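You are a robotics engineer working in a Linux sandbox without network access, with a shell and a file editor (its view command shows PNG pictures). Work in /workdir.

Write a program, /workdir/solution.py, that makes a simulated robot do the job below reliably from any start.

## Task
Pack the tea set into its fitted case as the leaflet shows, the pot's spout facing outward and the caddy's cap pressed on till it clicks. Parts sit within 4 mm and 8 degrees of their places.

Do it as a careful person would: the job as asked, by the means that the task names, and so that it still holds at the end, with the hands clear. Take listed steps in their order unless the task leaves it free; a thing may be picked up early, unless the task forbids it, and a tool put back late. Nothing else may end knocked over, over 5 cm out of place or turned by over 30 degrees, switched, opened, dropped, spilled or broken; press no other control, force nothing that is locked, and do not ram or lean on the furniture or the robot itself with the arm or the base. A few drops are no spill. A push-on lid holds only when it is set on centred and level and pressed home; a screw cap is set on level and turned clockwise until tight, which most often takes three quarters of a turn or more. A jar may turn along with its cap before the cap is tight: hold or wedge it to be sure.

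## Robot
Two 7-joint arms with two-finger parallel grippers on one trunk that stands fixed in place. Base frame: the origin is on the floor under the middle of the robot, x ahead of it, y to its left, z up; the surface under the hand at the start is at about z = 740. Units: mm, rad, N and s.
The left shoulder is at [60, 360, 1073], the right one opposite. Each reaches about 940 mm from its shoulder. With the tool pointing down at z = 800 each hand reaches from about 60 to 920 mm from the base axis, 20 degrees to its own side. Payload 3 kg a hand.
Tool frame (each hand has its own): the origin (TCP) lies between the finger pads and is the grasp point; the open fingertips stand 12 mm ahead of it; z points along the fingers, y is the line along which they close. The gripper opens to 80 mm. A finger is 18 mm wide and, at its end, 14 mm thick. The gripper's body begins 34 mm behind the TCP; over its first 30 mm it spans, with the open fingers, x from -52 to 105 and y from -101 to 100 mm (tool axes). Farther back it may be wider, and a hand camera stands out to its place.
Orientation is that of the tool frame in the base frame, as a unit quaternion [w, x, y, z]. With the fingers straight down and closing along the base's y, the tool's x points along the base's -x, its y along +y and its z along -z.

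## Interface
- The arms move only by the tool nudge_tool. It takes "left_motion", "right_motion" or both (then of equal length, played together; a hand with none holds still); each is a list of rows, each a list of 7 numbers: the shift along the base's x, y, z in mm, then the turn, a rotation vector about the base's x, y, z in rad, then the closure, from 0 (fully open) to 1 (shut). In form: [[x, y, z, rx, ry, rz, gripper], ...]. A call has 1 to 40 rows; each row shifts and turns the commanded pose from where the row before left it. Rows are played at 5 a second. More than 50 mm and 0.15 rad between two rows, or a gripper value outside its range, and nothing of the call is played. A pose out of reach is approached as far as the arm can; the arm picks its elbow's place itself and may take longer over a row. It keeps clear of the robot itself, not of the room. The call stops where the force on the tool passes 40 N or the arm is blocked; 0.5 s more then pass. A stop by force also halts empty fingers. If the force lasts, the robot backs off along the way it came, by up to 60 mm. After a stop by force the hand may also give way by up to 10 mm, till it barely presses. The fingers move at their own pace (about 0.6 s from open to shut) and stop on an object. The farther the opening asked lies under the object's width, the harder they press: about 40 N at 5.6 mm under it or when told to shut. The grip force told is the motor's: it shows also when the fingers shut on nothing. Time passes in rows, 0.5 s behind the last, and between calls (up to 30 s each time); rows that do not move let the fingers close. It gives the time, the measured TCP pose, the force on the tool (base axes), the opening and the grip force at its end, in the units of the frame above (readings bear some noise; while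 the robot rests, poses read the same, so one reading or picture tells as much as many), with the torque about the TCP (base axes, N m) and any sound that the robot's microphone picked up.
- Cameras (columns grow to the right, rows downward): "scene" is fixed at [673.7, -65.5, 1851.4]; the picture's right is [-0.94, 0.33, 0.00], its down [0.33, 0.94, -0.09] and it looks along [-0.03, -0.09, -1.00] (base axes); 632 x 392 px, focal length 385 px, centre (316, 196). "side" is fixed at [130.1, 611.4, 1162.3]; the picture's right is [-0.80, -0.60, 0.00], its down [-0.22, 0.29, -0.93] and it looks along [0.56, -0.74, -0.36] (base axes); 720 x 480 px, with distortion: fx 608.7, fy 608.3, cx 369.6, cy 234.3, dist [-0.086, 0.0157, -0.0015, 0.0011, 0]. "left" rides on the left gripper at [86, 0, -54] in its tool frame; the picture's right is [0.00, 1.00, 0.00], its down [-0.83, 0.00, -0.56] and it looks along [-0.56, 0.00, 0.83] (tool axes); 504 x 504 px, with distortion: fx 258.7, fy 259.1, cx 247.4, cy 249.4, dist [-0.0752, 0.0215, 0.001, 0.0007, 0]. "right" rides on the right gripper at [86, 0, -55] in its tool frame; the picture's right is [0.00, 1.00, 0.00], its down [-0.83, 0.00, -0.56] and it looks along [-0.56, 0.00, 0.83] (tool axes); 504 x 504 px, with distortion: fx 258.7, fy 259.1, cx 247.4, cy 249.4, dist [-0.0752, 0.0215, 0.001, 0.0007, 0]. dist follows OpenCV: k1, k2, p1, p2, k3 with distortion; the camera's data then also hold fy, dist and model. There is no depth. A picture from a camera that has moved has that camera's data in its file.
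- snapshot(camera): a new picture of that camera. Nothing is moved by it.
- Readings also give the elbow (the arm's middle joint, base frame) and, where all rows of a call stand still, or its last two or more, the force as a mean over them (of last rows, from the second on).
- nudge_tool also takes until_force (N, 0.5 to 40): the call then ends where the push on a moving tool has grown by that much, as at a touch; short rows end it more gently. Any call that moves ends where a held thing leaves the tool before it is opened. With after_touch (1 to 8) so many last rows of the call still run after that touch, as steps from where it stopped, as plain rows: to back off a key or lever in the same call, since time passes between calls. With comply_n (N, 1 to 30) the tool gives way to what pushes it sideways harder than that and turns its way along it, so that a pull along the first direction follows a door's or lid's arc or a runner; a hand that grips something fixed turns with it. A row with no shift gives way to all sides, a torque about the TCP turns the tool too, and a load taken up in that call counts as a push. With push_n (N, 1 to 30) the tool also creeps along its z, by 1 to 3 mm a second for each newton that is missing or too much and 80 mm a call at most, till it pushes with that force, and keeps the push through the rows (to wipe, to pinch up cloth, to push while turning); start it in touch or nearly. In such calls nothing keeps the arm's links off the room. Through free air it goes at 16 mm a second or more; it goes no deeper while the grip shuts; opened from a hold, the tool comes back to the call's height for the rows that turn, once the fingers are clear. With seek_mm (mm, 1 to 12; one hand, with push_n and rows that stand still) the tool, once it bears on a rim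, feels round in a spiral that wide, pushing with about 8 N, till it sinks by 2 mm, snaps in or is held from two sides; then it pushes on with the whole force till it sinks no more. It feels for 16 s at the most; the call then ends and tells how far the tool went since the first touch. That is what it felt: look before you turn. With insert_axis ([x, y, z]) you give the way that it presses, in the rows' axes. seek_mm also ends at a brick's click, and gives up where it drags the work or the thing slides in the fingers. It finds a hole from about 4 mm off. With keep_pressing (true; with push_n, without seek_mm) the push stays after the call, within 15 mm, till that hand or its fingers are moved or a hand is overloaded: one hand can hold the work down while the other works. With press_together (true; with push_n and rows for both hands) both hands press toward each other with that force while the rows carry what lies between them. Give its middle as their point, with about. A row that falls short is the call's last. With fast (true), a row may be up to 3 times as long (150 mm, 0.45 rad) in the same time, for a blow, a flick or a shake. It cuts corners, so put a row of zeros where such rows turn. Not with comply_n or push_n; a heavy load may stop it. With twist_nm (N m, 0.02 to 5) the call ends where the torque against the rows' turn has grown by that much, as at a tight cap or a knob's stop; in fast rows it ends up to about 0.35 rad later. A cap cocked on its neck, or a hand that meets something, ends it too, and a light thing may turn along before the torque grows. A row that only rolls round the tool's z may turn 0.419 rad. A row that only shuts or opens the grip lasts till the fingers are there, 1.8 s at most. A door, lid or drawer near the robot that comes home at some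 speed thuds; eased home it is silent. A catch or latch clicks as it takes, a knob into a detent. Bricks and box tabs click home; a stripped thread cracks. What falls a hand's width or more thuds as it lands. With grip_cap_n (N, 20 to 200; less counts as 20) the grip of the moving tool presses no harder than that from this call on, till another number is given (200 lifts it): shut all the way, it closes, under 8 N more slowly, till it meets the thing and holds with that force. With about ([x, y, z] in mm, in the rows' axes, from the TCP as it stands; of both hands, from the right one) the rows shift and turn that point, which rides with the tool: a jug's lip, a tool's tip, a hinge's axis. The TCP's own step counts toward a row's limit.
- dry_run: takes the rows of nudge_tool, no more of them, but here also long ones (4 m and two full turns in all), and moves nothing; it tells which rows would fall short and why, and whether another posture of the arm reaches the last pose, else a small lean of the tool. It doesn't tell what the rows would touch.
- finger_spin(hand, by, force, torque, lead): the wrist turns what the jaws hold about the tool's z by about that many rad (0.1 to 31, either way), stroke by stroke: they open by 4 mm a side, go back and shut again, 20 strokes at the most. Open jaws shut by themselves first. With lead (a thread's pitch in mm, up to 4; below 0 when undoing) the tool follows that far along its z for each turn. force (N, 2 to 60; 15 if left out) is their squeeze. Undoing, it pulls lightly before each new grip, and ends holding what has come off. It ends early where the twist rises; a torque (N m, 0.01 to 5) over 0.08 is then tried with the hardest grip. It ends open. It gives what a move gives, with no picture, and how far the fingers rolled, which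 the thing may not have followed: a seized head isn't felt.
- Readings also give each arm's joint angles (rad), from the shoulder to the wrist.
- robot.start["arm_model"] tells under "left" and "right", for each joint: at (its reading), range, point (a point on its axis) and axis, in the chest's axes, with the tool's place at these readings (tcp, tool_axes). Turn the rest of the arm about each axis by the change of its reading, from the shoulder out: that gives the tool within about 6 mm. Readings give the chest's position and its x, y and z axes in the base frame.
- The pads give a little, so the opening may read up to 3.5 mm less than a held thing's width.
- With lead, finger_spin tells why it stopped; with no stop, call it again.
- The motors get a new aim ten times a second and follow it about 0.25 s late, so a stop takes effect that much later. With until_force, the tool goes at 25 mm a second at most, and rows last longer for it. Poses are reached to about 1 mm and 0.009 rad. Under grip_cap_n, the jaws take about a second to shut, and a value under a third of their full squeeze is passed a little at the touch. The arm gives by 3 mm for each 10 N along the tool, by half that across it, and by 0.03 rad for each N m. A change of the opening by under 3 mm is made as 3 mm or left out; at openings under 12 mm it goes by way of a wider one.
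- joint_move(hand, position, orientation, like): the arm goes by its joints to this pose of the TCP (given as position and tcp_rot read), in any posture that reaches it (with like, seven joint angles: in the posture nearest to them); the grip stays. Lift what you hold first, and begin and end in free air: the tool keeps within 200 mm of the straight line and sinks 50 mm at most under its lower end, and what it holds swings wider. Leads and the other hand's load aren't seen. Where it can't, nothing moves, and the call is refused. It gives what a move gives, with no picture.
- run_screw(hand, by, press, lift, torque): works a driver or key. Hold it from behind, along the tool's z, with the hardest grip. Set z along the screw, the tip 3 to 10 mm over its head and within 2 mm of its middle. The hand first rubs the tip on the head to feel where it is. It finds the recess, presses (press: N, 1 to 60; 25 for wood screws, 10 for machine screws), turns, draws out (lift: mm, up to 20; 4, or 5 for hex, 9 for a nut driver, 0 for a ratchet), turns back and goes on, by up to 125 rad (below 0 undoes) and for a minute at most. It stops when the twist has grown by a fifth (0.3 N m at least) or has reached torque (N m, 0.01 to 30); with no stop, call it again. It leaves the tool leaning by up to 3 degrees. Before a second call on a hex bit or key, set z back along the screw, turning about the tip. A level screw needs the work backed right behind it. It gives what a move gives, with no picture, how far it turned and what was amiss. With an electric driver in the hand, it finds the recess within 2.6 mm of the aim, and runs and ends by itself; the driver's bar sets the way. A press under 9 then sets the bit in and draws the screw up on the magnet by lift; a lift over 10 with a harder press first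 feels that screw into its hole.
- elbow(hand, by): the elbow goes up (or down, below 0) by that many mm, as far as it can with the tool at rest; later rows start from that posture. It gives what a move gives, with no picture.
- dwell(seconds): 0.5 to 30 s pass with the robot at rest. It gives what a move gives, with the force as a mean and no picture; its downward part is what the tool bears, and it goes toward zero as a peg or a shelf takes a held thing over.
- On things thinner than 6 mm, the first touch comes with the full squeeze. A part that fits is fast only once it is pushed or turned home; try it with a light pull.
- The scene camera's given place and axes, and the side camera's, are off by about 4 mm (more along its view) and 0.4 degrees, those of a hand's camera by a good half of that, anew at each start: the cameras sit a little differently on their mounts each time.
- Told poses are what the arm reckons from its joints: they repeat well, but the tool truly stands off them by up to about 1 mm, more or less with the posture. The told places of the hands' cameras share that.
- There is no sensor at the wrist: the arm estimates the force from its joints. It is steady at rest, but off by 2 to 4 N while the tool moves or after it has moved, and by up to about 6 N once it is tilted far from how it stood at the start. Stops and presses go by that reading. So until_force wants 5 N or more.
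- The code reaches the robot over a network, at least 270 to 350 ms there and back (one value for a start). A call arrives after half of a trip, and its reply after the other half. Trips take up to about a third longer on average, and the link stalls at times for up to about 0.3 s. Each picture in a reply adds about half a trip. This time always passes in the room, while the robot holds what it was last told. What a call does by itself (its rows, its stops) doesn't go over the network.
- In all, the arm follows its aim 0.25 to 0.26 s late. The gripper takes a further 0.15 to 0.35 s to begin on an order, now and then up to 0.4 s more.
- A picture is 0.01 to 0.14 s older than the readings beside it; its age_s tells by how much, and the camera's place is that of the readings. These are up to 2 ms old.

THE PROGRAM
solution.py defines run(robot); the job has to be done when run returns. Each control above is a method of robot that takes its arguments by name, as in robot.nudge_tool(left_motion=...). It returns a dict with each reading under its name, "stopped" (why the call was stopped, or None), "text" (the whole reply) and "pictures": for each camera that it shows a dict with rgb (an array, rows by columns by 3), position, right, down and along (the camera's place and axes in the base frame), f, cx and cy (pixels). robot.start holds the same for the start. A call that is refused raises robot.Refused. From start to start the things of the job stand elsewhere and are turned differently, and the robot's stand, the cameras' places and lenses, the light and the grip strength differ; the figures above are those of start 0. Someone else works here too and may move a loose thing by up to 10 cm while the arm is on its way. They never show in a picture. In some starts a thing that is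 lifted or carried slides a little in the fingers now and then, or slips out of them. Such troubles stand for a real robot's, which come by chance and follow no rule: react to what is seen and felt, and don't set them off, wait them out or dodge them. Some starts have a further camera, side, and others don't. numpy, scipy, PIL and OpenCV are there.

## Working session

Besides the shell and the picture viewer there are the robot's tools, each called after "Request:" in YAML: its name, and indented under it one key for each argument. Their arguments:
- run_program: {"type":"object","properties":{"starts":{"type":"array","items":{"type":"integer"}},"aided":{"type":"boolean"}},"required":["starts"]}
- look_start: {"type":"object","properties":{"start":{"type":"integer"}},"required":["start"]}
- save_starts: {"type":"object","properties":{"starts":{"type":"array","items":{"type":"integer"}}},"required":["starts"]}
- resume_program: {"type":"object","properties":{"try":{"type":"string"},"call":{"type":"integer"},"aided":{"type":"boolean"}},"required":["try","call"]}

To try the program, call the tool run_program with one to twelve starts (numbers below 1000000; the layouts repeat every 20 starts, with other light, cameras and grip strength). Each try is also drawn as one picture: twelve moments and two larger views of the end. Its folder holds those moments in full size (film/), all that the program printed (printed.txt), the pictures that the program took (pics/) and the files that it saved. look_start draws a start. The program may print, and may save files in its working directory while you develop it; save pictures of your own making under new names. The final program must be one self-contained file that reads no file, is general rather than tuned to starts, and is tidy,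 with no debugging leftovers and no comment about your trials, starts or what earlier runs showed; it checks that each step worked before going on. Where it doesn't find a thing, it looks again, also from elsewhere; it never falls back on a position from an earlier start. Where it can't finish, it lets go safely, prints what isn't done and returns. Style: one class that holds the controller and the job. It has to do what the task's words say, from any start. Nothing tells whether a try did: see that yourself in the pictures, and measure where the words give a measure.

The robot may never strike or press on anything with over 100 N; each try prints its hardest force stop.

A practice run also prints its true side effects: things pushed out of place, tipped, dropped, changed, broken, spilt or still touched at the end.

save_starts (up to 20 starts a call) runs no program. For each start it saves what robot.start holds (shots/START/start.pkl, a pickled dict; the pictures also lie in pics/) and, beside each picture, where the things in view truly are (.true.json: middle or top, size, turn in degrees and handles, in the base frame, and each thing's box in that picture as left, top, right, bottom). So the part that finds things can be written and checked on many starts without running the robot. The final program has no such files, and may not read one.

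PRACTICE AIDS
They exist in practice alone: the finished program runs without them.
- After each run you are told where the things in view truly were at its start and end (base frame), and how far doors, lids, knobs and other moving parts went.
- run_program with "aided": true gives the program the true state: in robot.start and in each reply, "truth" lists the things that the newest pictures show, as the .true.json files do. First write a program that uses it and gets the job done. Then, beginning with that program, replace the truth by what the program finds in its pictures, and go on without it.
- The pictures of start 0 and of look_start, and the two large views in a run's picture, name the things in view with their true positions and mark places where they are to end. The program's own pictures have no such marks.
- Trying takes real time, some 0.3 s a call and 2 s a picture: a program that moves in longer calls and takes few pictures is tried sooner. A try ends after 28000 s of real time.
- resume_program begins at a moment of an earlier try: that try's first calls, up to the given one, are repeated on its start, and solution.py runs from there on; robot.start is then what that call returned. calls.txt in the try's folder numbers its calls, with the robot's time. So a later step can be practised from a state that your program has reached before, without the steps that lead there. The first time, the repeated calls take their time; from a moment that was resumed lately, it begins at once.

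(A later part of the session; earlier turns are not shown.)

```bash
cd /workdir && cat src/p6*
```

```text
# ---------------------------------------------------------------- the job

# Camera places (offset from the case's top for the left hand, tilt, heading) for the first looks at the case.
CASE_LOOKS = [((-60, 0, 230), 15, 0), ((-150, 0, 170), 40, 0), ((-30, 110, 180), 30, -80), ((-70, -90, 180), 30, 45)]
# Camera offsets (x, y) for the left hand's half of the table, and others for looking again.
SURVEYS = [[(-10, 230), (-10, 430), (-110, 430), (-110, 230), (-210, 230), (-210, 430)],
           [(-260, 80), (-120, 80), (20, 140), (40, 330), (30, 520), (-150, 560), (-160, 330), (-290, 330)]]
LOOKOUTS = [((450, -60, 1140), 0), ((430, -220, 1170), 20), ((380, 60, 1200), 0), ((500, 0, 1200), -20)]
SURVEY_HEIGHT = 235.0
PARKING = np.array([400.0, 440.0, 1080.0])
TOUCH = 7.0
SQUEEZE = 40.0
HARDEST_PRESS = 34.0
ATTEMPTS = 14


class TeaSetPacker:
    """Moves the two hands, keeps track of where everything is and packs the parts one by one."""

    def __init__(self, robot):
        self.robot, self.reading = robot, robot.start
        self.opening = dict.fromkeys(SIDES, FULL_GAP)
        self.mount = {hand: inverse(self.tool(hand)) @ camera_pose(robot.start['pictures'][hand]) for hand in SIDES}
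        self.mount_error = {hand: pose() for hand in SIDES}
        self.foam = dict.fromkeys(SIDES, USUAL_FOAM)
        self.bench = None
        self.loose, self.lost, self.packed = [], [], {}
        self.load = None
        self.doubts, self.misses = [], []
        self.stock_taken = self.clicked = self.inspection_due = False

    # -- moving

    def tool(self, hand):
        w, x, y, z = self.reading[f'{hand}_tcp_rot']
        return pose(self.reading[f'{hand}_position'], Rotation.from_quat([x, y, z, w]).as_matrix())

    def gap(self, hand):
        return self.reading[f'{hand}_finger_gap']

    def rows(self, hand, poses):
        closure = float(np.clip(1 - self.opening[hand] / FULL_GAP, 0, 1))
        return [[*twist_between(a, b).tolist(), closure] for a, b in zip([self.tool(hand)] + poses, poses)]

    def play(self, hand, poses, **options):
        """Moves the hand through the poses and tells whether it got to the last one unhindered."""
        rows = self.rows(hand, poses)
        for first in range(0, len(rows), 40):
            self.reading = self.robot.nudge_tool(**{f'{hand}_motion': rows[first:first + 40]}, **options)
            self.clicked |= any(line.startswith('heard') and ('snap' in line or 'click' in line)
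                                for line in self.reading['text'].splitlines())
            stopped = self.reading['stopped']
            self.check_load(stopped or '')
            if stopped:
                return False
        miss = twist_between(self.tool(hand), poses[-1])
        return np.linalg.norm(miss[:3]) < 5 and np.linalg.norm(miss[3:]) < 0.04

    def slide(self, hand, target, stride, **options):
        """Moves the hand in a straight line and lets it settle."""
        return self.play(hand, path(hand, self.tool(hand), target, stride) + [target] * 2, **options)

    def feel(self, hand, target, stride=4):
        """Moves the hand slowly in a straight line and tells whether it got there without a touch."""
        return self.slide(hand, target, stride, until_force=TOUCH)

    def lift(self, hand, height, stride=8):
        self.slide(hand, raised(self.tool(hand), height), stride)

    def boxes(self, hand):
        """Boxes round the hand and what it holds."""
        boxes = hand_boxes(*sorted([self.gap(hand), self.opening[hand] or self.gap(hand)]))
        if self.load and self.load.hand == hand:
            corners = carry(self.load.grip, SHAPES[self.load.kind].corners)
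            boxes = np.concatenate([boxes, [[corners.min(0), corners.max(0)]]])
        return boxes

    def travel(self, hand, target):
        """Moves the hand over everything to the target; near the table it comes down by feel."""
        poses = [self.tool(hand)]
        if self.bench:
            stride = 30 if self.load else 45
            poses = route(hand, poses[0], target, self.boxes(hand), self.cloud(), self.bench, stride)
        if target[2, 3] < min(poses[-1][2, 3] - 1, CASE_TOP + 100):
            arrived = self.play(hand, poses + poses[-1:]) and self.feel(hand, target, 5)
        else:
            arrived = self.play(hand, poses + path(hand, poses[-1], target, 30) + [target] * 2)
        if not arrived:
            raise RuntimeError(f'the {hand} hand was held up on its way')

    def reaches(self, hand, targets):
        poses = []
        for target in targets:
            poses += path(hand, (poses or [self.tool(hand)])[-1], target, 120, 0.8)
        return 'fall short' not in self.robot.dry_run(**{f'{hand}_motion': self.rows(hand, poses)})['text']

    def set_fingers(self, hand, opening):
        self.opening[hand] = opening
        self.play(hand, [self.tool(hand)], grip_cap_n=SQUEEZE)

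    def park(self, hand):
        parking = pose(PARKING * [1, SIDES[hand], 1], DOWN)
        if np.linalg.norm(twist_between(self.tool(hand), parking)) > 6:
            self.travel(hand, parking)

    def take_over(self, hand):
        """Gets the other hand out of this one's way."""
        self.park(next(other for other in SIDES if other != hand))

    def nearest_hand(self, point):
        return min(SIDES, key=lambda hand: np.linalg.norm(from_shoulder(hand, point)))

    # -- looking

    def view_of(self, hand, picture):
        camera = camera_pose(picture)
        return make_view(picture, camera @ inverse(self.mount[hand]), camera @ self.mount_error[hand], self.gap(hand),
                         self.foam[hand])

    def picture(self, hand):
        return self.robot.snapshot(camera=hand)['pictures'][hand]

    def look(self, hand):
        return self.view_of(hand, self.picture(hand))

    def pictures_from(self, hand, stations):
        """Pictures from those of the (camera place, tilt, heading) that the hand can reach."""
        self.take_over(hand)
        self.opening[hand] = FULL_GAP
        for camera, tilt, heading in stations:
            tool = looking(np.array(camera, float), tilt, heading, self.mount[hand])
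            clear = not self.bench or clearance(tool, self.boxes(hand), self.cloud()) > 15
            if clear and self.reaches(hand, [tool]):
                self.travel(hand, tool)
                yield self.picture(hand)

    def views_from(self, hand, stations):
        return [self.view_of(hand, picture) for picture in self.pictures_from(hand, stations)]

    def close_views(self, hand, point):
        """Views of a point from near by, from two sides."""
        stations = [(point + turn(Z, heading) @ (-110, 0, 150), 36, heading)
                    for heading in np.array([0, -60, 45, -120, 90]) * SIDES[hand]]
        return [self.view_of(hand, picture) for picture in islice(self.pictures_from(hand, stations), 2)]

    def survey(self, hand, offsets):
        return self.views_from(hand, [(self.bench.case[:3, 3] + (x, y * SIDES[hand], SURVEY_HEIGHT), 23, 0)
                                      for x, y in offsets])

    # -- knowing where things are

    def parts(self, without=None):
        return [part for part in [*self.packed.values(), *self.loose] if part is not without]

    def cloud(self, without=None):
        return obstacles(self.bench, self.parts(without))

    def blockers(self, without=None):
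        return [(SHAPES[part.kind], part.frame) for part in self.parts(without)] + [(CASE, self.bench.case)]

    def missing(self):
        """The kinds of the parts whose places are not known."""
        kinds = [step.kind for step in STEPS]
        for part in self.parts() + ([self.load] if self.load else []):
            kinds.remove(part.kind)
        return kinds

    def find_case(self):
        for picture in self.pictures_from('right', [(camera, 22, heading) for camera, heading in LOOKOUTS]):
            view = self.view_of('right', picture)
            case = spot_case(view)
            if case is not None:
                return case, view
        raise RuntimeError('the case was not found')

    def calibrate_on(self, hand, case, doubt):
        """Learns how the hand's camera sits and how it shows the foam; gives the case's pose and the views."""
        side, self.mount_error[hand] = SIDES[hand], pose()
        pictures = list(self.pictures_from(hand, [(case[:3, 3] + np.array(offset) * [1, side, 1], tilt, heading * side)
                                                  for offset, tilt, heading in CASE_LOOKS]))
        views = [self.view_of(hand, picture) for picture in pictures]
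        case, self.mount_error[hand] = calibrate(views, case, doubt)
        if len(views) < 2 or support(CASE, case, views).edges < 0.55:
            raise RuntimeError(f'the {hand} camera does not show the case clearly')
        tints = [tints_of(view, CASE, case, (), 200)[0] + view.foam for view in views]
        self.foam[hand] = np.median(np.vstack(tints), 0)
        return case, [self.view_of(hand, picture) for picture in pictures]

    def take_stock(self):
        """Finds the case, the tray, the leaflet and the parts."""
        case, lookout = self.find_case()
        views = []
        for hand, doubt in (('right', (100, 100, 1)), ('left', (1, 1, 0.7))):
            case, close = self.calibrate_on(hand, case, doubt)
            self.bench = find_bench(case, close + views + [lookout])
            views += self.survey(hand, SURVEYS[0])
        self.bench = find_bench(case, close + views + [lookout])
        self.search_table(views)
        self.stock_taken = True

    def search_table(self, views, fallen=False):
        spots = spots_round(self.bench, self.bench.tray[:2, 3] - (35, 0), (306, 612))
        self.loose += search(self.missing(), views, spots, self.parts(), self.bench, fallen)

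    def search_near(self, point):
        """Looks round a point for the missing parts, whether they stand or lie on something."""
        top = np.r_[point[:2], CASE_TOP + SURVEY_HEIGHT - 25]
        views = self.views_from(self.nearest_hand(point), [(top + (x, y, 0), tilt, 0) for x, y, tilt in
                                                           ((-150, 0, 28), (-60, 85, 20), (0, 0, 12), (-60, -85, 20))])
        self.track_case(views)
        for fallen, reach in ((False, 162), (True, 126)):
            if views and self.missing():
                spots = spots_round(self.bench, point[:2], (reach, reach))
                found = search(self.missing(), views, spots, self.parts(), self.bench, fallen)
                self.loose += [part for part in found if part.support.score > 0.5 - 0.05 * fallen]

    def find_missing(self):
        """Looks for the parts whose places are not known: where they were last seen, then all over the table."""
        while self.lost:
            part = self.lost.pop()
            if part.kind == STEPS[self.due()].kind and np.linalg.norm((middle_of(part) - self.goal()[:3, 3])[:2]) < 60:
                self.check_place(self.nearest_hand(middle_of(part)), part)
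            if part.kind in self.missing():
                self.search_near(middle_of(part))
        views = []
        for offsets in SURVEYS:
            if self.missing():
                views += [view for hand in SIDES for view in self.survey(hand, offsets)]
                self.track_case(views)
                self.search_table(views)
        for y in (-75, 75):
            if self.missing():
                self.search_near(carry(self.bench.case, (0, y, 0)))
        if self.missing():
            self.search_table(views, fallen=True)

    def track_case(self, views):
        """Brings the case's pose, and with it those of the packed parts, up to date; tells whether it shows."""
        old, blockers = self.bench.case, self.blockers()[:-1]
        if self.load:
            blockers.append((SHAPES[self.load.kind], views[0].tool @ self.load.grip))
        for moved in (False, True):
            if support(CASE, old, views, blockers).seen < 150:
                break
            start = match_case(old, views) if moved else old
            case = fit(CASE, start, views, (5, 5, 0.1, 1e-4, 1e-4, 2.5), (5, 4, 2, 1.5), blockers)
            if support(CASE, case, views, blockers).edges > 0.45:
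                for part in self.packed.values():
                    part.frame = case @ inverse(old) @ part.frame
                self.bench.case = case
                return True
        return False

    def forget(self, part):
        """Notes that a part has to be looked for anew."""
        self.loose = [other for other in self.loose if other is not part]
        self.lost.append(part)
        self.doubts.append(middle_of(part))

    def lose(self, part, trouble):
        """Gives up the present attempt, to look for a part anew."""
        self.forget(part)
        raise RuntimeError(f'the {part.kind} {trouble}')

    def doubt(self, part):
        """Gives up on a part that a view does not show, unless a search has already borne out its place."""
        if all(np.linalg.norm(place - middle_of(part)) > 4 for place in self.doubts):
            self.lose(part, 'is not where it was')

    def study(self, part, views, thoroughly=False):
        """Tells whether the newest view shows a loose part, and if so brings its pose up to date."""
        blockers = self.blockers(part)
        fitted = refine(part.kind, part.frame, views, blockers, self.bench)
        if thoroughly:
            fitted = polish(fitted, views, blockers, self.bench)
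        seen = support(SHAPES[part.kind], fitted.frame, views[-1:], blockers)
        if seen.score + seen.edges > 0.72:
            part.frame = fitted.frame
        return part.frame is fitted.frame

    def check_neighbours(self, part, view):
        for other in self.loose:
            if other is not part and np.linalg.norm(middle_of(other) - middle_of(part)) < 200:
                blockers = self.blockers(other)
                if support(SHAPES[other.kind], other.frame, [view], blockers).seen > 4 * SHAPES[other.kind].radius:
                    seen = refine(other.kind, other.frame, [view], blockers, self.bench).support
                    if seen.score + seen.edges < 0.55:
                        self.doubt(other)

    # -- picking up

    def due(self):
        """The number of the first step that is not done, or None."""
        return next((number for number in range(len(STEPS)) if number not in self.packed), None)

    def goal(self, number=None):
        """Where the part of a step, by default the next, belongs."""
        step = STEPS[self.due() if number is None else number]
        if step.onto is None:
            return self.bench.case @ step.frame
        goal = self.goal(step.onto) @ step.frame
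        goal[:2, 3] = carry(self.packed[step.onto].frame, step.frame[:3, 3])[:2]
        return goal

    def first_in_reach(self, options):
        """The best of the plans that its arm can carry out, or None; picks like those that failed rank lower."""
        def cost(plan):
< truncated lines 308-334 >
...ding, twist = heading_of(hand, hover)
        aside = pose(hover[:3, 3], turn(Z, heading - np.copysign(70, twist)) @ DOWN)
        if KINDS[plan.part.kind].symmetry == 1 or tilt_of(plan.part.frame) > 3:
            if clearance(aside, self.boxes(hand), self.cloud()) > 15 and self.reaches(hand, [aside, hover]):
                self.travel(hand, aside)
                views.append(self.look(hand))
        self.travel(hand, hover)
        return views + [self.look(hand)]

    def pick_up(self, plan):
        """Looks closely at the plan's part, takes it and gives the plan that was followed."""
        hand, part = plan.hand, plan.part
        views = self.look_over(plan)
        self.check_neighbours(part, views[-1])
        if not self.study(part, views, thoroughly=True):
            self.doubt(part)
        plan = self.choose([part], [hand])
        if not plan:
            raise RuntimeError(f'the {hand} hand has no way to move the {part.kind}')
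        self.opening[hand] = plan.opening
        self.misses.append(plan.pick)
        top = carry(part.frame, SHAPES[part.kind].corners)[:, 2].max()
        self.travel(hand, raised(plan.pick, max(top + 2 * FINGERTIP - plan.pick[2, 3], 30)))
        if not self.study(part, views + [self.look(hand)]):
            self.doubt(part)
        target = part.frame @ plan.grip.tool
        self.feel(hand, raised(target, self.tool(hand)[2, 3] - target[2, 3]))
        if not self.feel(hand, target, 3) and self.tool(hand)[2, 3] > target[2, 3] + 2:
            self.lose(part, 'could not be reached round')
        view = self.look(hand)
        self.study(part, [view])
        grip = inverse(view.tool) @ part.frame
        if np.linalg.norm(carry(grip, plan.grip.tool[:3, 3])) > 5:
            raise RuntimeError(f'the {part.kind} has shifted between the fingers')
        self.set_fingers(hand, 0)
        self.play(hand, [self.tool(hand)] * 2)
        if not -5 < self.gap(hand) - plan.grip.width < 2.5:
            self.set_fingers(hand, plan.opening)
            self.lose(part, 'was not gripped')
        self.loose, self.misses, self.clicked = [other for other in self.loose if other is not part], [], False
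        self.load = Record(kind=part.kind, hand=hand, grip=squared(grip, plan.grip.tool), gap=self.gap(hand))
        self.lift(hand, 24)
        return plan

    def held_part(self):
        return Record(kind=self.load.kind, frame=self.tool(self.load.hand) @ self.load.grip)

    def check_load(self, stopped):
        """Gives up the present attempt if the part has left the fingers."""
        load = self.load
        if load and ('left the tool' in stopped or self.gap(load.hand) < 0.6 * load.gap):
            part, self.load = self.held_part(), None
            self.lift(load.hand, 40)
            self.lose(part, 'slipped out of the fingers')

    def track_load(self, view):
        """Brings the held part's pose in the hand up to date; tells whether the view shows it."""
        load, shape = self.load, SHAPES[self.load.kind]

        def fitted(twist, spread):
            start = view.tool @ twisted(pose(), twist) @ load.grip
            frame = fit(shape, start, [view], spread, (7, 5, 3, 2, 1.5, 1.5), axes=view.tool[:3, :3])
            return support(shape, frame, [view]).edges, frame

        score, frame = fitted(np.zeros(6), (1.5, 0.3, 0.4, 0.2, 0.4, 1))
        for x, z, pitch in product((0, -5, 5), (0, 5), (0, -0.2, 0.2)):
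            other = fitted(np.array([x, 0, z, 0, pitch, 0]), (5, 0.5, 4, 1, 8, 3))
            if other[0] > score + 0.06:
                score, frame = other
            if score > GOOD_SUPPORT:
                break
        if score > 0.3:
            load.grip = inverse(view.tool) @ frame
        return score > 0.3

    # -- putting down

    def tool_for(self, goal):
        """The tool pose nearest to the present one that brings the held part to the goal."""
        tools = [each @ inverse(self.load.grip) for each in spins(self.load.kind, goal, ROUND)]
        present = self.tool(self.load.hand)
        return max(tools, key=lambda tool: np.sum(tool[:3, :3] * present[:3, :3]))

    def let_go(self, play):
        """Opens the fingers a little and lifts the hand off the part, which it gives."""
        part, hand, self.load = self.held_part(), self.load.hand, None
        self.loose.append(part)
        self.set_fingers(hand, min(max(self.gap(hand) + play, 13), FULL_GAP))
        self.play(hand, [self.tool(hand)])
        self.feel(hand, raised(self.tool(hand), 32), 5)
        return part

    def set_down(self, plan):
        """Stands the held part on a free spot."""
        hand = plan.hand
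        self.travel(hand, raised(plan.place, 25))
        seen = self.track_load(self.look(hand))
        target = self.tool_for(plan.goal)
        self.feel(hand, raised(target, 10))
        self.feel(hand, raised(target, -1.5), 1.5)
        part = self.let_go(12)
        if not seen or tilt_of(part.frame) > 4:
            self.forget(part)

    def free_the_hands(self):
        """Stands a part that is still held on a free spot."""
        if self.load:
            hand = self.load.hand
            self.lift(hand, max(CASE_TOP + 70 - self.tool(hand)[2, 3], 1))
            grip = Record(tool=inverse(self.load.grip), width=self.load.gap)
            held = Record(hand=hand, pick=self.tool(hand), cost=0, grip=grip)
            plan = self.first_in_reach(set_down_plans([held], self.held_part(), self.goal(), self.cloud(), self.bench))
            if not plan:
                raise RuntimeError(f'there is no free spot for the {self.load.kind}')
            self.set_down(plan)

    def line_up(self, height):
        """Brings the held part to a height over its place, by sight; gives the tool pose that seats it."""
        hand = self.load.hand
        for _ in range(5):
            view = self.look(hand)
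            if not self.track_load(view):
                raise RuntimeError(f'the {self.load.kind} does not sit in the fingers as it should')
            if not self.track_case([view]):
                raise RuntimeError('the case is not where it was')
            seat = self.tool_for(self.goal())
            error = twist_between(view.tool, raised(seat, height))
            if np.linalg.norm(error[:2]) < 0.7 and abs(error[2]) < 3 and np.linalg.norm(error[3:]) < 0.015:
                break
            if np.linalg.norm(error[:2]) > 12:
                self.travel(hand, raised(seat, height + 10))
            else:
                self.feel(hand, raised(seat, height), 3)
        return seat

    def insert(self, plan):
        """Lowers the held part into its place and lets go of it."""
        hand, step = plan.hand, STEPS[self.due()]
        self.travel(hand, raised(plan.place, step.depth + 14))
        for shift in ((0, 0), (0, 0), (1, 0), (-1, 0), (0, 1), (0, -1)):
            seat = pose((*shift, 0)) @ self.line_up(step.depth + 4)
            drop, cost = letting_go(seat, self.load.gap + 1, self.cloud(), self.bench, 8)
            if cost == np.inf:
                raise RuntimeError(f'the {step.kind} has slid too far to be put in')
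            self.feel(hand, raised(seat, step.depth + 1.5), 1.5)
            self.feel(hand, raised(seat, drop - 0.5), 2)
            left = self.tool(hand)[2, 3] - seat[2, 3]
            if left < drop + 2.5 or step.kind == 'cap' and left < step.depth - 4:
                break
            self.slide(hand, raised(seat, step.depth + 4), 6)
        else:
            raise RuntimeError(f'the {step.kind} does not go into its place')
        if step.kind == 'cap':
            self.press(hand)
            self.feel(hand, raised(seat, -0.5), 2)
        return self.let_go(RELEASE)

    def press(self, hand):
        """Presses straight down from a touch, a little harder each time, till the cap clicks; then eases off."""
        depth = 0
        while not self.clicked and depth < 26 and self.reading[f'{hand}_wrist_force'][2] < HARDEST_PRESS:
            if not self.play(hand, [raised(self.tool(hand), -1)]):
                return
            depth += 1
        self.lift(hand, depth)

    def press_with_fingertips(self, hand, cap):
        """Presses on the middle of a cap that lies on the caddy."""
        top = carry(cap.frame, 2 * SHAPES['cap'].middle)
        touching = pose(top + FINGERTIP * Z, turn(Z, heading_of(hand, self.tool(hand))[0]) @ DOWN)
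        self.set_fingers(hand, 16)
        self.travel(hand, raised(touching, 14))
        self.feel(hand, raised(touching, -6), 1.5)
        self.press(hand)
        self.lift(hand, 60, 12)

    # -- checking

    def in_place(self, number, part, views):
        """Fits a part to views of a step's place; tells whether they show it there and how well it sits."""
        shape, blockers = SHAPES[part.kind], self.blockers(part)
        goal = max(spins(part.kind, self.goal(number), ROUND), key=lambda each: np.sum(each * part.frame))
        starts = [each for each in lookalikes(part.kind, goal) if tilt_of(each) < 90]
        frames = [fit(shape, start, views, (2, 2, 2, 2, 2, 4), (5, 4, 3, 2, 1.5, 1.5), blockers) for start in starts]
        fits = [(support(shape, frame, views, blockers, 0.92 if k else 1.0), frame) for k, frame in enumerate(frames)]
        seen, frame = max(fits, key=lambda each: each[0].score)
        error = twist_between(goal @ pose(shape.middle * Z), frame @ pose(shape.middle * Z))
        twins = [other for other in self.parts(part) if other.kind == part.kind]
        shown = seen.edges > 0.35 and all(np.linalg.norm(other.frame[:3, 3] - frame[:3, 3]) > 4 for other in twins)
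        centred = np.linalg.norm(error[:2]) < 3.2 and np.degrees(np.linalg.norm(error[3:])) < 7
        return Record(frame=frame, seen=seen, shown=shown, centred=centred,
                      right=centred and np.linalg.norm(error[:3]) < 3.5)

    def accept(self, hand, part):
        """Counts a part that was let go as packed if it is seen to sit in its place."""
        self.opening[hand] = FULL_GAP
        self.lift(hand, 45, 15)
        views = [self.look(hand)]
        if KINDS[part.kind].symmetry == 1:
            views += self.close_views(hand, middle_of(part))
        self.track_case(views)
        verdict = self.in_place(self.due(), part, views)
        if not verdict.shown:
            self.lose(part, 'is not seen in its place')
        self.finish_step(hand, part, verdict)

    def check_place(self, hand, part):
        """Looks whether a part that was lost near its place has come to lie in it."""
        views = self.close_views(hand, carry(self.goal(), SHAPES[part.kind].middle))
        self.track_case(views)
        verdict = self.in_place(self.due(), part, views)
        if verdict.shown and verdict.seen.score > 0.4:
            self.loose.append(part)
            self.finish_step(hand, part, verdict)

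    def finish_step(self, hand, part, verdict):
        part.frame, done = verdict.frame, verdict.right
        if part.kind == 'cap':
            if verdict.centred and not self.clicked:
                self.press_with_fingertips(hand, part)
            done = self.clicked
        if not done:
            raise RuntimeError(f'the {part.kind} does not sit right')
        self.loose = [other for other in self.loose if other is not part]
        self.packed[self.due()] = part
        self.inspection_due |= part.kind == 'cap' or self.due() is None

    def inspect(self):
        """Looks whether the packed parts that lie uppermost still sit right; those that don't are due again."""
        halves = [carry(self.bench.case, (0, y, 10)) for y in (-70, 70)]
        views = [view for point in halves for view in self.close_views(self.nearest_hand(point), point)]
        if not self.track_case(views):
            raise RuntimeError('the case is not where it was')
        places = {number: self.goal(number)[:2, 3] for number in self.packed}
        for number, place in places.items():
            part = self.packed[number]
            covered = any(later > number and np.linalg.norm(other - place) < 10 for later, other in places.items())
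            if not covered and part.kind != 'cap':
                verdict = self.in_place(number, part, [views[k] for k in best_views(views, middle_of(part), 3)])
                if not (verdict.shown and verdict.right):
                    print(f'The {part.kind} no longer sits right.')
                    self.lost.append(self.packed.pop(number))
        self.inspection_due = False

    # -- the job

    def pack_next(self):
        """Moves a part for the next step of the leaflet, or first one that lies on the case."""
        parts = ([part for part in self.loose if depth_in_case(self.bench, [middle_of(part)])[0] > -10]
                 or [part for part in self.loose if part.kind == STEPS[self.due()].kind])
        if not parts:
            raise RuntimeError(f'the {STEPS[self.due()].kind} was not found')
        plan = self.choose(parts)
        if not plan:
            self.lose(parts[0], 'can not be moved from where it seems to lie')
        plan = self.pick_up(plan)
        if plan.direct:
            self.accept(plan.hand, self.insert(plan))
        else:
            self.set_down(plan)

    def advance(self):
        """Does whatever has to come next."""
        if not self.stock_taken:
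            self.take_stock()
        self.free_the_hands()
        if self.inspection_due:
            self.inspect()
        if self.due() is not None and (self.lost or STEPS[self.due()].kind in self.missing()):
            self.find_missing()
        if self.due() is not None and not self.inspection_due:
            self.pack_next()

    def put_down_here(self):
        """Lowers a part that is still held till it touches something, and lets go of it."""
        if self.load:
            hand, lowest = self.load.hand, carry(self.held_part().frame, SHAPES[self.load.kind].corners)[:, 2].min()
            self.feel(hand, raised(self.tool(hand), TABLE_HEIGHT - lowest), 3)
            self.let_go(12)

    def attempt(self, action, *arguments):
        try:
            action(*arguments)
        except (RuntimeError, self.robot.Refused) as trouble:
            print(f'Setback: {trouble}.')

    def run(self):
        most, attempts = 0, 0
        while (self.due() is not None or self.inspection_due) and attempts < ATTEMPTS:
            self.attempt(self.advance)
            attempts = 0 if len(self.packed) > most else attempts + 1
            most = max(most, len(self.packed))
        self.attempt(self.free_the_hands)
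        self.attempt(self.put_down_here)
        for hand in SIDES:
            self.attempt(self.park, hand)
        left = [step.kind for number, step in enumerate(STEPS) if number not in self.packed]
        if left:
            print(f'Not packed: {", ".join(left)}.')
        else:
            print('The tea set is packed' + (', but the last look at it failed.' if self.inspection_due else '.'))


def run(robot):
    TeaSetPacker(robot).run()
```

```bash
cd /workdir && sed -n 303,338p src/p6.py; cat src/p5.py
```

```text
        return goal

    def first_in_reach(self, options):
        """The best of the plans that its arm can carry out, or None; picks like those that failed rank lower."""
        def cost(plan):
            return plan.cost + 1.5 * sum(np.sum(plan.pick[:3, :3] * miss[:3, :3]) > 2.96 for miss in self.misses)

        options = sorted(options, key=cost)
        for rank in sorted({int(1.3 ** power) - 1 for power in range(30)}):
            if rank < len(options):
                plan = options[rank]
                self.take_over(plan.hand)
                if self.reaches(plan.hand, [raised(plan.pick, 90), plan.pick, raised(plan.pick, 90),
                                            raised(plan.place, 80), plan.place]):
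                    return plan
        return None

    def choose(self, parts, hands=tuple(SIDES)):
        """The best plan for any of the parts, or None."""
        due = [part for part in parts if part.kind == STEPS[self.due()].kind]
        for planner, candidates in ((direct_plans, due), (relay_plans, parts)):
            plan = self.first_in_reach(plan for part in candidates
                                       for plan in planner(part, self.goal(), hands, self.cloud(part), self.bench))
            if plan:
                return plan
        return None

    def look_over(self, plan):
        """Views of the plan's part from above; one that has a front and a back is seen from two sides."""
        hand, hover, views = plan.hand, raised(plan.pick, 100), []
        self.opening[hand] = FULL_GAP
        heading, twist = heading_of(hand, hover)
        aside = pose(hover[:3, 3], turn(Z, heading - np.copysign(70, twist)) @ DOWN)
        if KINDS[plan.part.kind].symmetry == 1 or tilt_of(plan.part.frame) > 3:
            if clearance(aside, self.boxes(hand), self.cloud()) > 15 and self.reaches(hand, [aside, hover]):
                self.travel(hand, aside)
# ---------------------------------------------------------------- planning

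SIDES = {'left': 1, 'right': -1}
SHOULDER = np.array([60.0, 360.0])
DOWN = np.diag([-1.0, 1.0, -1.0])
CAMERA_LEAN = 34.2
SHORTEST_REACH, LONGEST_REACH = 315.0, 800.0
WIDEST_TWIST = 140.0
PITCHES = (0, -20, 20, -30, 30, -38, 38, -46, 46, -54, 54)
RELEASE = 4.5


def from_shoulder(hand, point):
    return point[:2] - SHOULDER * [1, SIDES[hand]]


def heading_of(hand, tool):
    """The tool's turn about the vertical, and how far that is from the middle of the wrist's range."""
    ahead, aside = from_shoulder(hand, tool[:3, 3])
    middle = np.degrees(np.arctan2(aside, ahead)) - 45 * SIDES[hand]
    _, _, z, w = Rotation.from_matrix(tool[:3, :3] @ DOWN).as_quat()
    twist = (np.degrees(2 * np.arctan2(z, w)) - middle + 180) % 360 - 180
    return middle + twist, twist


def path(hand, start, end, stride, swing=0.12):
    """Tool poses along a straight line, turning the way round that the wrist allows."""
    def state(tool):
        heading = heading_of(hand, tool)[0]
        lean = Rotation.from_matrix(turn(Z, -heading) @ tool[:3, :3] @ DOWN).as_rotvec()
        return np.r_[tool[:3, 3], np.radians(heading), lean]

    first, change = state(start), state(end) - state(start)
    count = max(np.linalg.norm(change[:3]) / stride, (abs(change[3]) + np.linalg.norm(change[4:])) / swing, 1)
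    states = first + np.linspace(0, 1, int(np.ceil(count - 1e-6)) + 1)[1:, None] * change
    return [pose(each[:3], turn(Z, np.degrees(each[3])) @ Rotation.from_rotvec(each[4:]).as_matrix() @ DOWN)
            for each in states]


def looking(camera, tilt, heading, mount):
    """The tool pose that puts its camera at a place, with its view tilted from straight down."""
    rotation = turn(Z, heading) @ turn(Y, CAMERA_LEAN - tilt) @ DOWN
    return pose(camera - rotation @ mount[:3, 3], rotation)


def strain(hand, tool):
    """How awkward a pose is for the arm; infinite where it is out of reach."""
    distance = np.linalg.norm(from_shoulder(hand, carry(tool, -230 * Z)))
    twist, lean = abs(heading_of(hand, tool)[1]), angle_between(tool[:3, 2], -Z)
    across = -SIDES[hand] * tool[1, 3]
    if not SHORTEST_REACH < distance < LONGEST_REACH or twist > WIDEST_TWIST or lean > 66 or across > 300:
        return np.inf
    excess = np.maximum([(distance - 640) / 110, (345 - distance) / 30, twist / 130, (across - 150) / 100], 0)
    return excess @ excess + lean / 25


def walls(border, heights):
    corners = np.c_[border, np.zeros(len(border))]
    points = subdivide(corners, np.roll(corners, -1, 0), 4.0)[0]
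    return np.vstack([points + height * Z for height in heights])


def obstacles(bench, parts):
    """Points on everything that stands on the table."""
    case = np.vstack([CASE.skin, CASE.points, walls(CASE_OUTLINE, range(0, -int(CASE_HEIGHT), -6))])
    clouds = [carry(bench.case, case), carry(bench.leaflet, LEAFLET.skin)]
    return np.vstack(clouds + [carry(part.frame, SHAPES[part.kind].skin[::2]) for part in parts])


def clearance(tool, boxes, cloud):
    """The least distance, up to 20, between the points and boxes that ride with the tool."""
    local, least = carry(inverse(tool), cloud), 20.0
    local = local[np.all((local > boxes[:, 0].min(0) - least) & (local < boxes[:, 1].max(0) + least), 1)]
    for low, high in boxes:
        outside = np.maximum(low - local, local - high)
        outside = outside[(outside[:, 0] < least) & (outside[:, 1] < least) & (outside[:, 2] < least)]
        distances = np.linalg.norm(np.maximum(outside, 0), axis=1) + np.minimum(outside.max(1, initial=-99), 0)
        least = distances.min(initial=least)
    return least


def headroom(tool, boxes, bench):
    """The least height of the boxes over the table and the tray."""
    corners = carry(tool, box_corners(boxes))
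    return np.min(corners[:, 2] - floor(bench, corners))


def crowding(tool, boxes, cloud, bench, least):
    """How tight a pose is for the hand; infinite where it has less room than the least."""
    height = headroom(tool, boxes, bench) - angle_between(tool[:3, 2], -Z) / 25
    room = clearance(tool, boxes, cloud) if height > 1 else -1
    return 6 / (room + 1) + 2 / height if room > least else np.inf


def route(hand, start, end, boxes, cloud, bench, stride):
    """Poses that lead up from the start and across to over the end, as low as the way is clear."""
    for height in np.arange(min(max(start[2, 3], end[2, 3]), bench.case[2, 3] + 130), 1200, 12):
        first, last = (raised(tool, max(height - tool[2, 3], 0)) for tool in (start, end))
        if all(headroom(tool, boxes, bench) > 12 and clearance(tool, boxes, cloud) > 12
               for tool in [first] + path(hand, first, last, 25, 0.2)):
            return path(hand, start, first, stride / 2) + [first] + path(hand, first, last, stride)
    raise RuntimeError('no clear way for the hand')


def between_pads(kind, tool, margin=0):
    """The points of a part that lie between the pads, in the frame of a tool that is given in the part's."""
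    local = carry(inverse(tool), np.vstack([SHAPES[kind].skin, SHAPES[kind].corners]))
    return local[(np.abs(local[:, 0]) < 9 + margin) & (np.abs(local[:, 2] - 1.5) < 10.5 + margin)]


def fits_round(kind, tool, width):
    return clearance(tool, hand_boxes(width + 6, width + 6), SHAPES[kind].skin) > 2


@cache
def packing_grips(kind):
    """Ways to hold a part for packing it: the tool's pose in the part's frame and the width between the pads."""
    grips = []
    for azimuth, pitch, deeper in product(KINDS[kind].azimuths, (0, -20, 20), (0, 4)):
        rotation = turn(Z, azimuth) @ turn(Y, pitch) @ DOWN
        tool = pose(KINDS[kind].hold * Z + (KINDS[kind].reach + deeper - FINGERTIP) * rotation[:, 2], rotation)
        width = 2 * np.abs(between_pads(kind, tool)[:, 1]).max()
        askew = abs((azimuth + 90) % 180 - 90) if KINDS[kind].symmetry == 1 else 0
        if fits_round(kind, tool, width):
            grips.append(Record(tool=tool, width=width, cost=(4 - deeper) / 8 + askew / 60))
    return grips


def relay_grips(part):
    """Ways to hold a part as it lies, with the pads on level, opposite and fairly square spots."""
    kind, frame = part.kind, part.frame
    axis = frame[:3, 2] if tilt_of(frame) % 177 > 3 and KINDS[kind].symmetry != 1 else frame[:3, 0]
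    first, aside = np.degrees(np.arctan2(axis[1], axis[0])), 0.4 * SHAPES[kind].radius
    centre = carry(frame, SHAPES[kind].middle * Z)
    for heading, pitch, x, z in product(range(0, 360, 15), PITCHES, (0, -aside, aside), range(0, -25, -6)):
        rotation = turn(Z, first + heading) @ turn(Y, pitch) @ DOWN
        tool = inverse(frame) @ pose(centre + rotation @ (x, 0, z), rotation)
        inner, points, outer = (between_pads(kind, tool, margin) for margin in (-3, 0, 3))
        if len(inner) > 10:
            low, high = points[:, 1].min(), points[:, 1].max()
            one, other = points[points[:, 1] < low + 1, ::2], points[points[:, 1] > high - 1, ::2]
            width, tool = high - low, tool @ pose((low + high) / 2 * Y)
            skew = cKDTree(one).query(other)[0].min() / max(width, 12)
            slope = (np.ptp(outer[:, 1]) - np.ptp(inner[:, 1])) / 12
            if 5 < width < 71 and skew < 0.25 and slope < 0.5 and fits_round(kind, tool, width):
                yield Record(tool=tool, width=width, cost=np.hypot(x, z) / 12 + 10 * skew + 4 * slope)


def uprighted(kind, grip):
    """The pose over the origin in which a grip lets the part be stood on a level surface as upright as can be."""
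    held = inverse(grip.tool)[:3, :3]
    ideal = np.degrees(np.arctan2(held[0, 2], -held[2, 2]))
    corners = carry(grip.tool, box_corners(hand_boxes(grip.width, grip.width + 12)))
    poses = [(pitch, standing(kind, turn(Y, pitch) @ DOWN @ held)) for pitch in [np.clip(ideal, -62, 62), *PITCHES]]
    drops = [(max(1.2 + abs(pitch) / 25 - carry(frame, corners)[:, 2].min(), 0), frame) for pitch, frame in poses]
    drop, frame = min(drops, key=lambda each: tilt_of(each[1]) + 2 * each[0])
    return raised(frame, drop)


def squared(grip, planned):
    """A part's pose in the hand after the pads have centred it and turned it square to themselves."""
    across = grip[:3, :3] @ planned[:3, 1]
    rotation = turn(unit(np.cross(across, Y)), angle_between(across, Y)) @ grip[:3, :3]
    return pose(carry(grip, planned[:3, 3]) * [1, 0, 1] - rotation @ planned[:3, 3], rotation)


def pick_options(part, grips, hands, cloud, bench):
    """The grips for which there is room round the part, with the hand, the opening and the cost of each."""
    for grip in grips:
        tool = part.frame @ grip.tool
        able = [hand for hand in hands if strain(hand, tool) < np.inf]
        if able and abs(tool[2, 1]) < 0.3:
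            for play, fear in ((16, 0), (9, 1.5)):
                opening = min(grip.width + play, FULL_GAP)
                boxes = hand_boxes(grip.width, opening)
                cost = crowding(tool, boxes, cloud, bench, 2)
                if cost < np.inf and clearance(raised(tool, 22), boxes, cloud) > 2:
                    cost += grip.cost + fear + 6 * abs(tool[2, 1])
                    yield from (Record(part=part, hand=hand, grip=grip, pick=tool, opening=opening,
                                       cost=cost + strain(hand, tool)) for hand in able)
                    break


def letting_go(tool, width, cloud, bench, highest=5):
    """The least height over a pose at which the fingers have room to open, and its cost."""
    for drop in range(highest + 1):
        cost = crowding(raised(tool, drop), hand_boxes(width - 1, width + RELEASE), cloud, bench, 0.3)
        if cost < np.inf:
            return drop, min(cost, 3) + drop / 2
    return 0, np.inf


def plans(picks, goals, cloud, bench, direct):
    """Picks paired with the goals that their grips allow, the best first; goals(grip) gives (frame, cost)."""
    costs, paired = {}, []
    for pick in picks:
        for goal, extra in goals(pick.grip):
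            tool = goal @ pick.grip.tool
            key = (pick.hand, *np.round(tool[:3].ravel(), 2))
            if key not in costs:
                costs[key] = strain(pick.hand, tool)
                if costs[key] < np.inf:
                    costs[key] += letting_go(tool, pick.grip.width, cloud, bench)[1]
            if costs[key] < np.inf:
                swing = abs(heading_of(pick.hand, tool)[0] - heading_of(pick.hand, pick.pick)[0]) / 300
                cost = pick.cost + costs[key] + extra + swing
                paired.append(Record(**{**vars(pick), 'cost': cost}, goal=goal, place=tool, direct=direct))
    return sorted(paired, key=lambda plan: plan.cost)


def spins(kind, goal, count=24):
    """The goal in each of up to count turns about its own z that leave the part as it was."""
    count = min(KINDS[kind].symmetry, count)
    return [goal @ pose(rotation=turn(Z, 360 * k / count)) for k in range(count)]


def free_spots(part, goal, cloud, bench):
    """A few level, open places to set a part down on its way to a goal, each with its cost."""
    spots = spots_round(bench, bench.tray[:2, 3] - (55, 0), (162, 486))
    radius = np.linalg.norm(SHAPES[part.kind].corners[:, :2], axis=1).max()
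    room = cKDTree(cloud[:, :2]).query(spots[:, :2])[0] - radius
    reach = np.linalg.norm([from_shoulder(hand, goal[:3, 3]) for hand in SIDES], axis=1)
    taker = list(SIDES)[np.argmin(reach)]
    chosen = []
    for spot, free in zip(spots, room):
        level = abs(depth_in(TRAY_OUTLINE, carry(inverse(bench.tray), [spot]))[0]) > radius + 5
        if free > 18 and level and depth_in_case(bench, [spot])[0] < 0:
            far = max(np.linalg.norm(from_shoulder(taker, spot)) - 660, 0)
            chosen.append((spot, 40 / min(free, 60) + (far / 50) ** 2 + np.linalg.norm(spot - middle_of(part)) / 250))
    return sorted(chosen, key=lambda each: each[1])[:6]


def direct_plans(part, goal, hands, cloud, bench):
    """Ways to take a part straight to its goal."""
    goals = [(each, 0) for each in spins(part.kind, goal)]
    picks = pick_options(part, packing_grips(part.kind), hands, cloud, bench)
    return plans(picks, lambda grip: goals, cloud, bench, True)


def set_down_plans(picks, part, goal, cloud, bench):
    """Ways to stand a part on a free spot on its way to its goal, as upright as can be."""
    spots = free_spots(part, goal, cloud, bench)
    for pick in picks:
        pick.grip.stance = uprighted(part.kind, pick.grip)
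        lowest = carry(pick.grip.stance, SHAPES[part.kind].corners)[:, 2].min()
        pick.cost += tilt_of(pick.grip.stance) / 6 + lowest / 3

    def goals(grip):
        return [(pose(spot, turn(Z, yaw)) @ grip.stance, cost) for spot, cost in spots for yaw in range(0, 360, 45)]

    return plans(sorted(picks, key=lambda pick: pick.cost)[:24], goals, cloud, bench, False)


def relay_plans(part, goal, hands, cloud, bench):
    """Ways to take a part that can't go straight to its goal and stand it somewhere better."""
    picks = pick_options(part, [*packing_grips(part.kind), *relay_grips(part)], hands, cloud, bench)
    return set_down_plans(list(picks), part, goal, cloud, bench)
```

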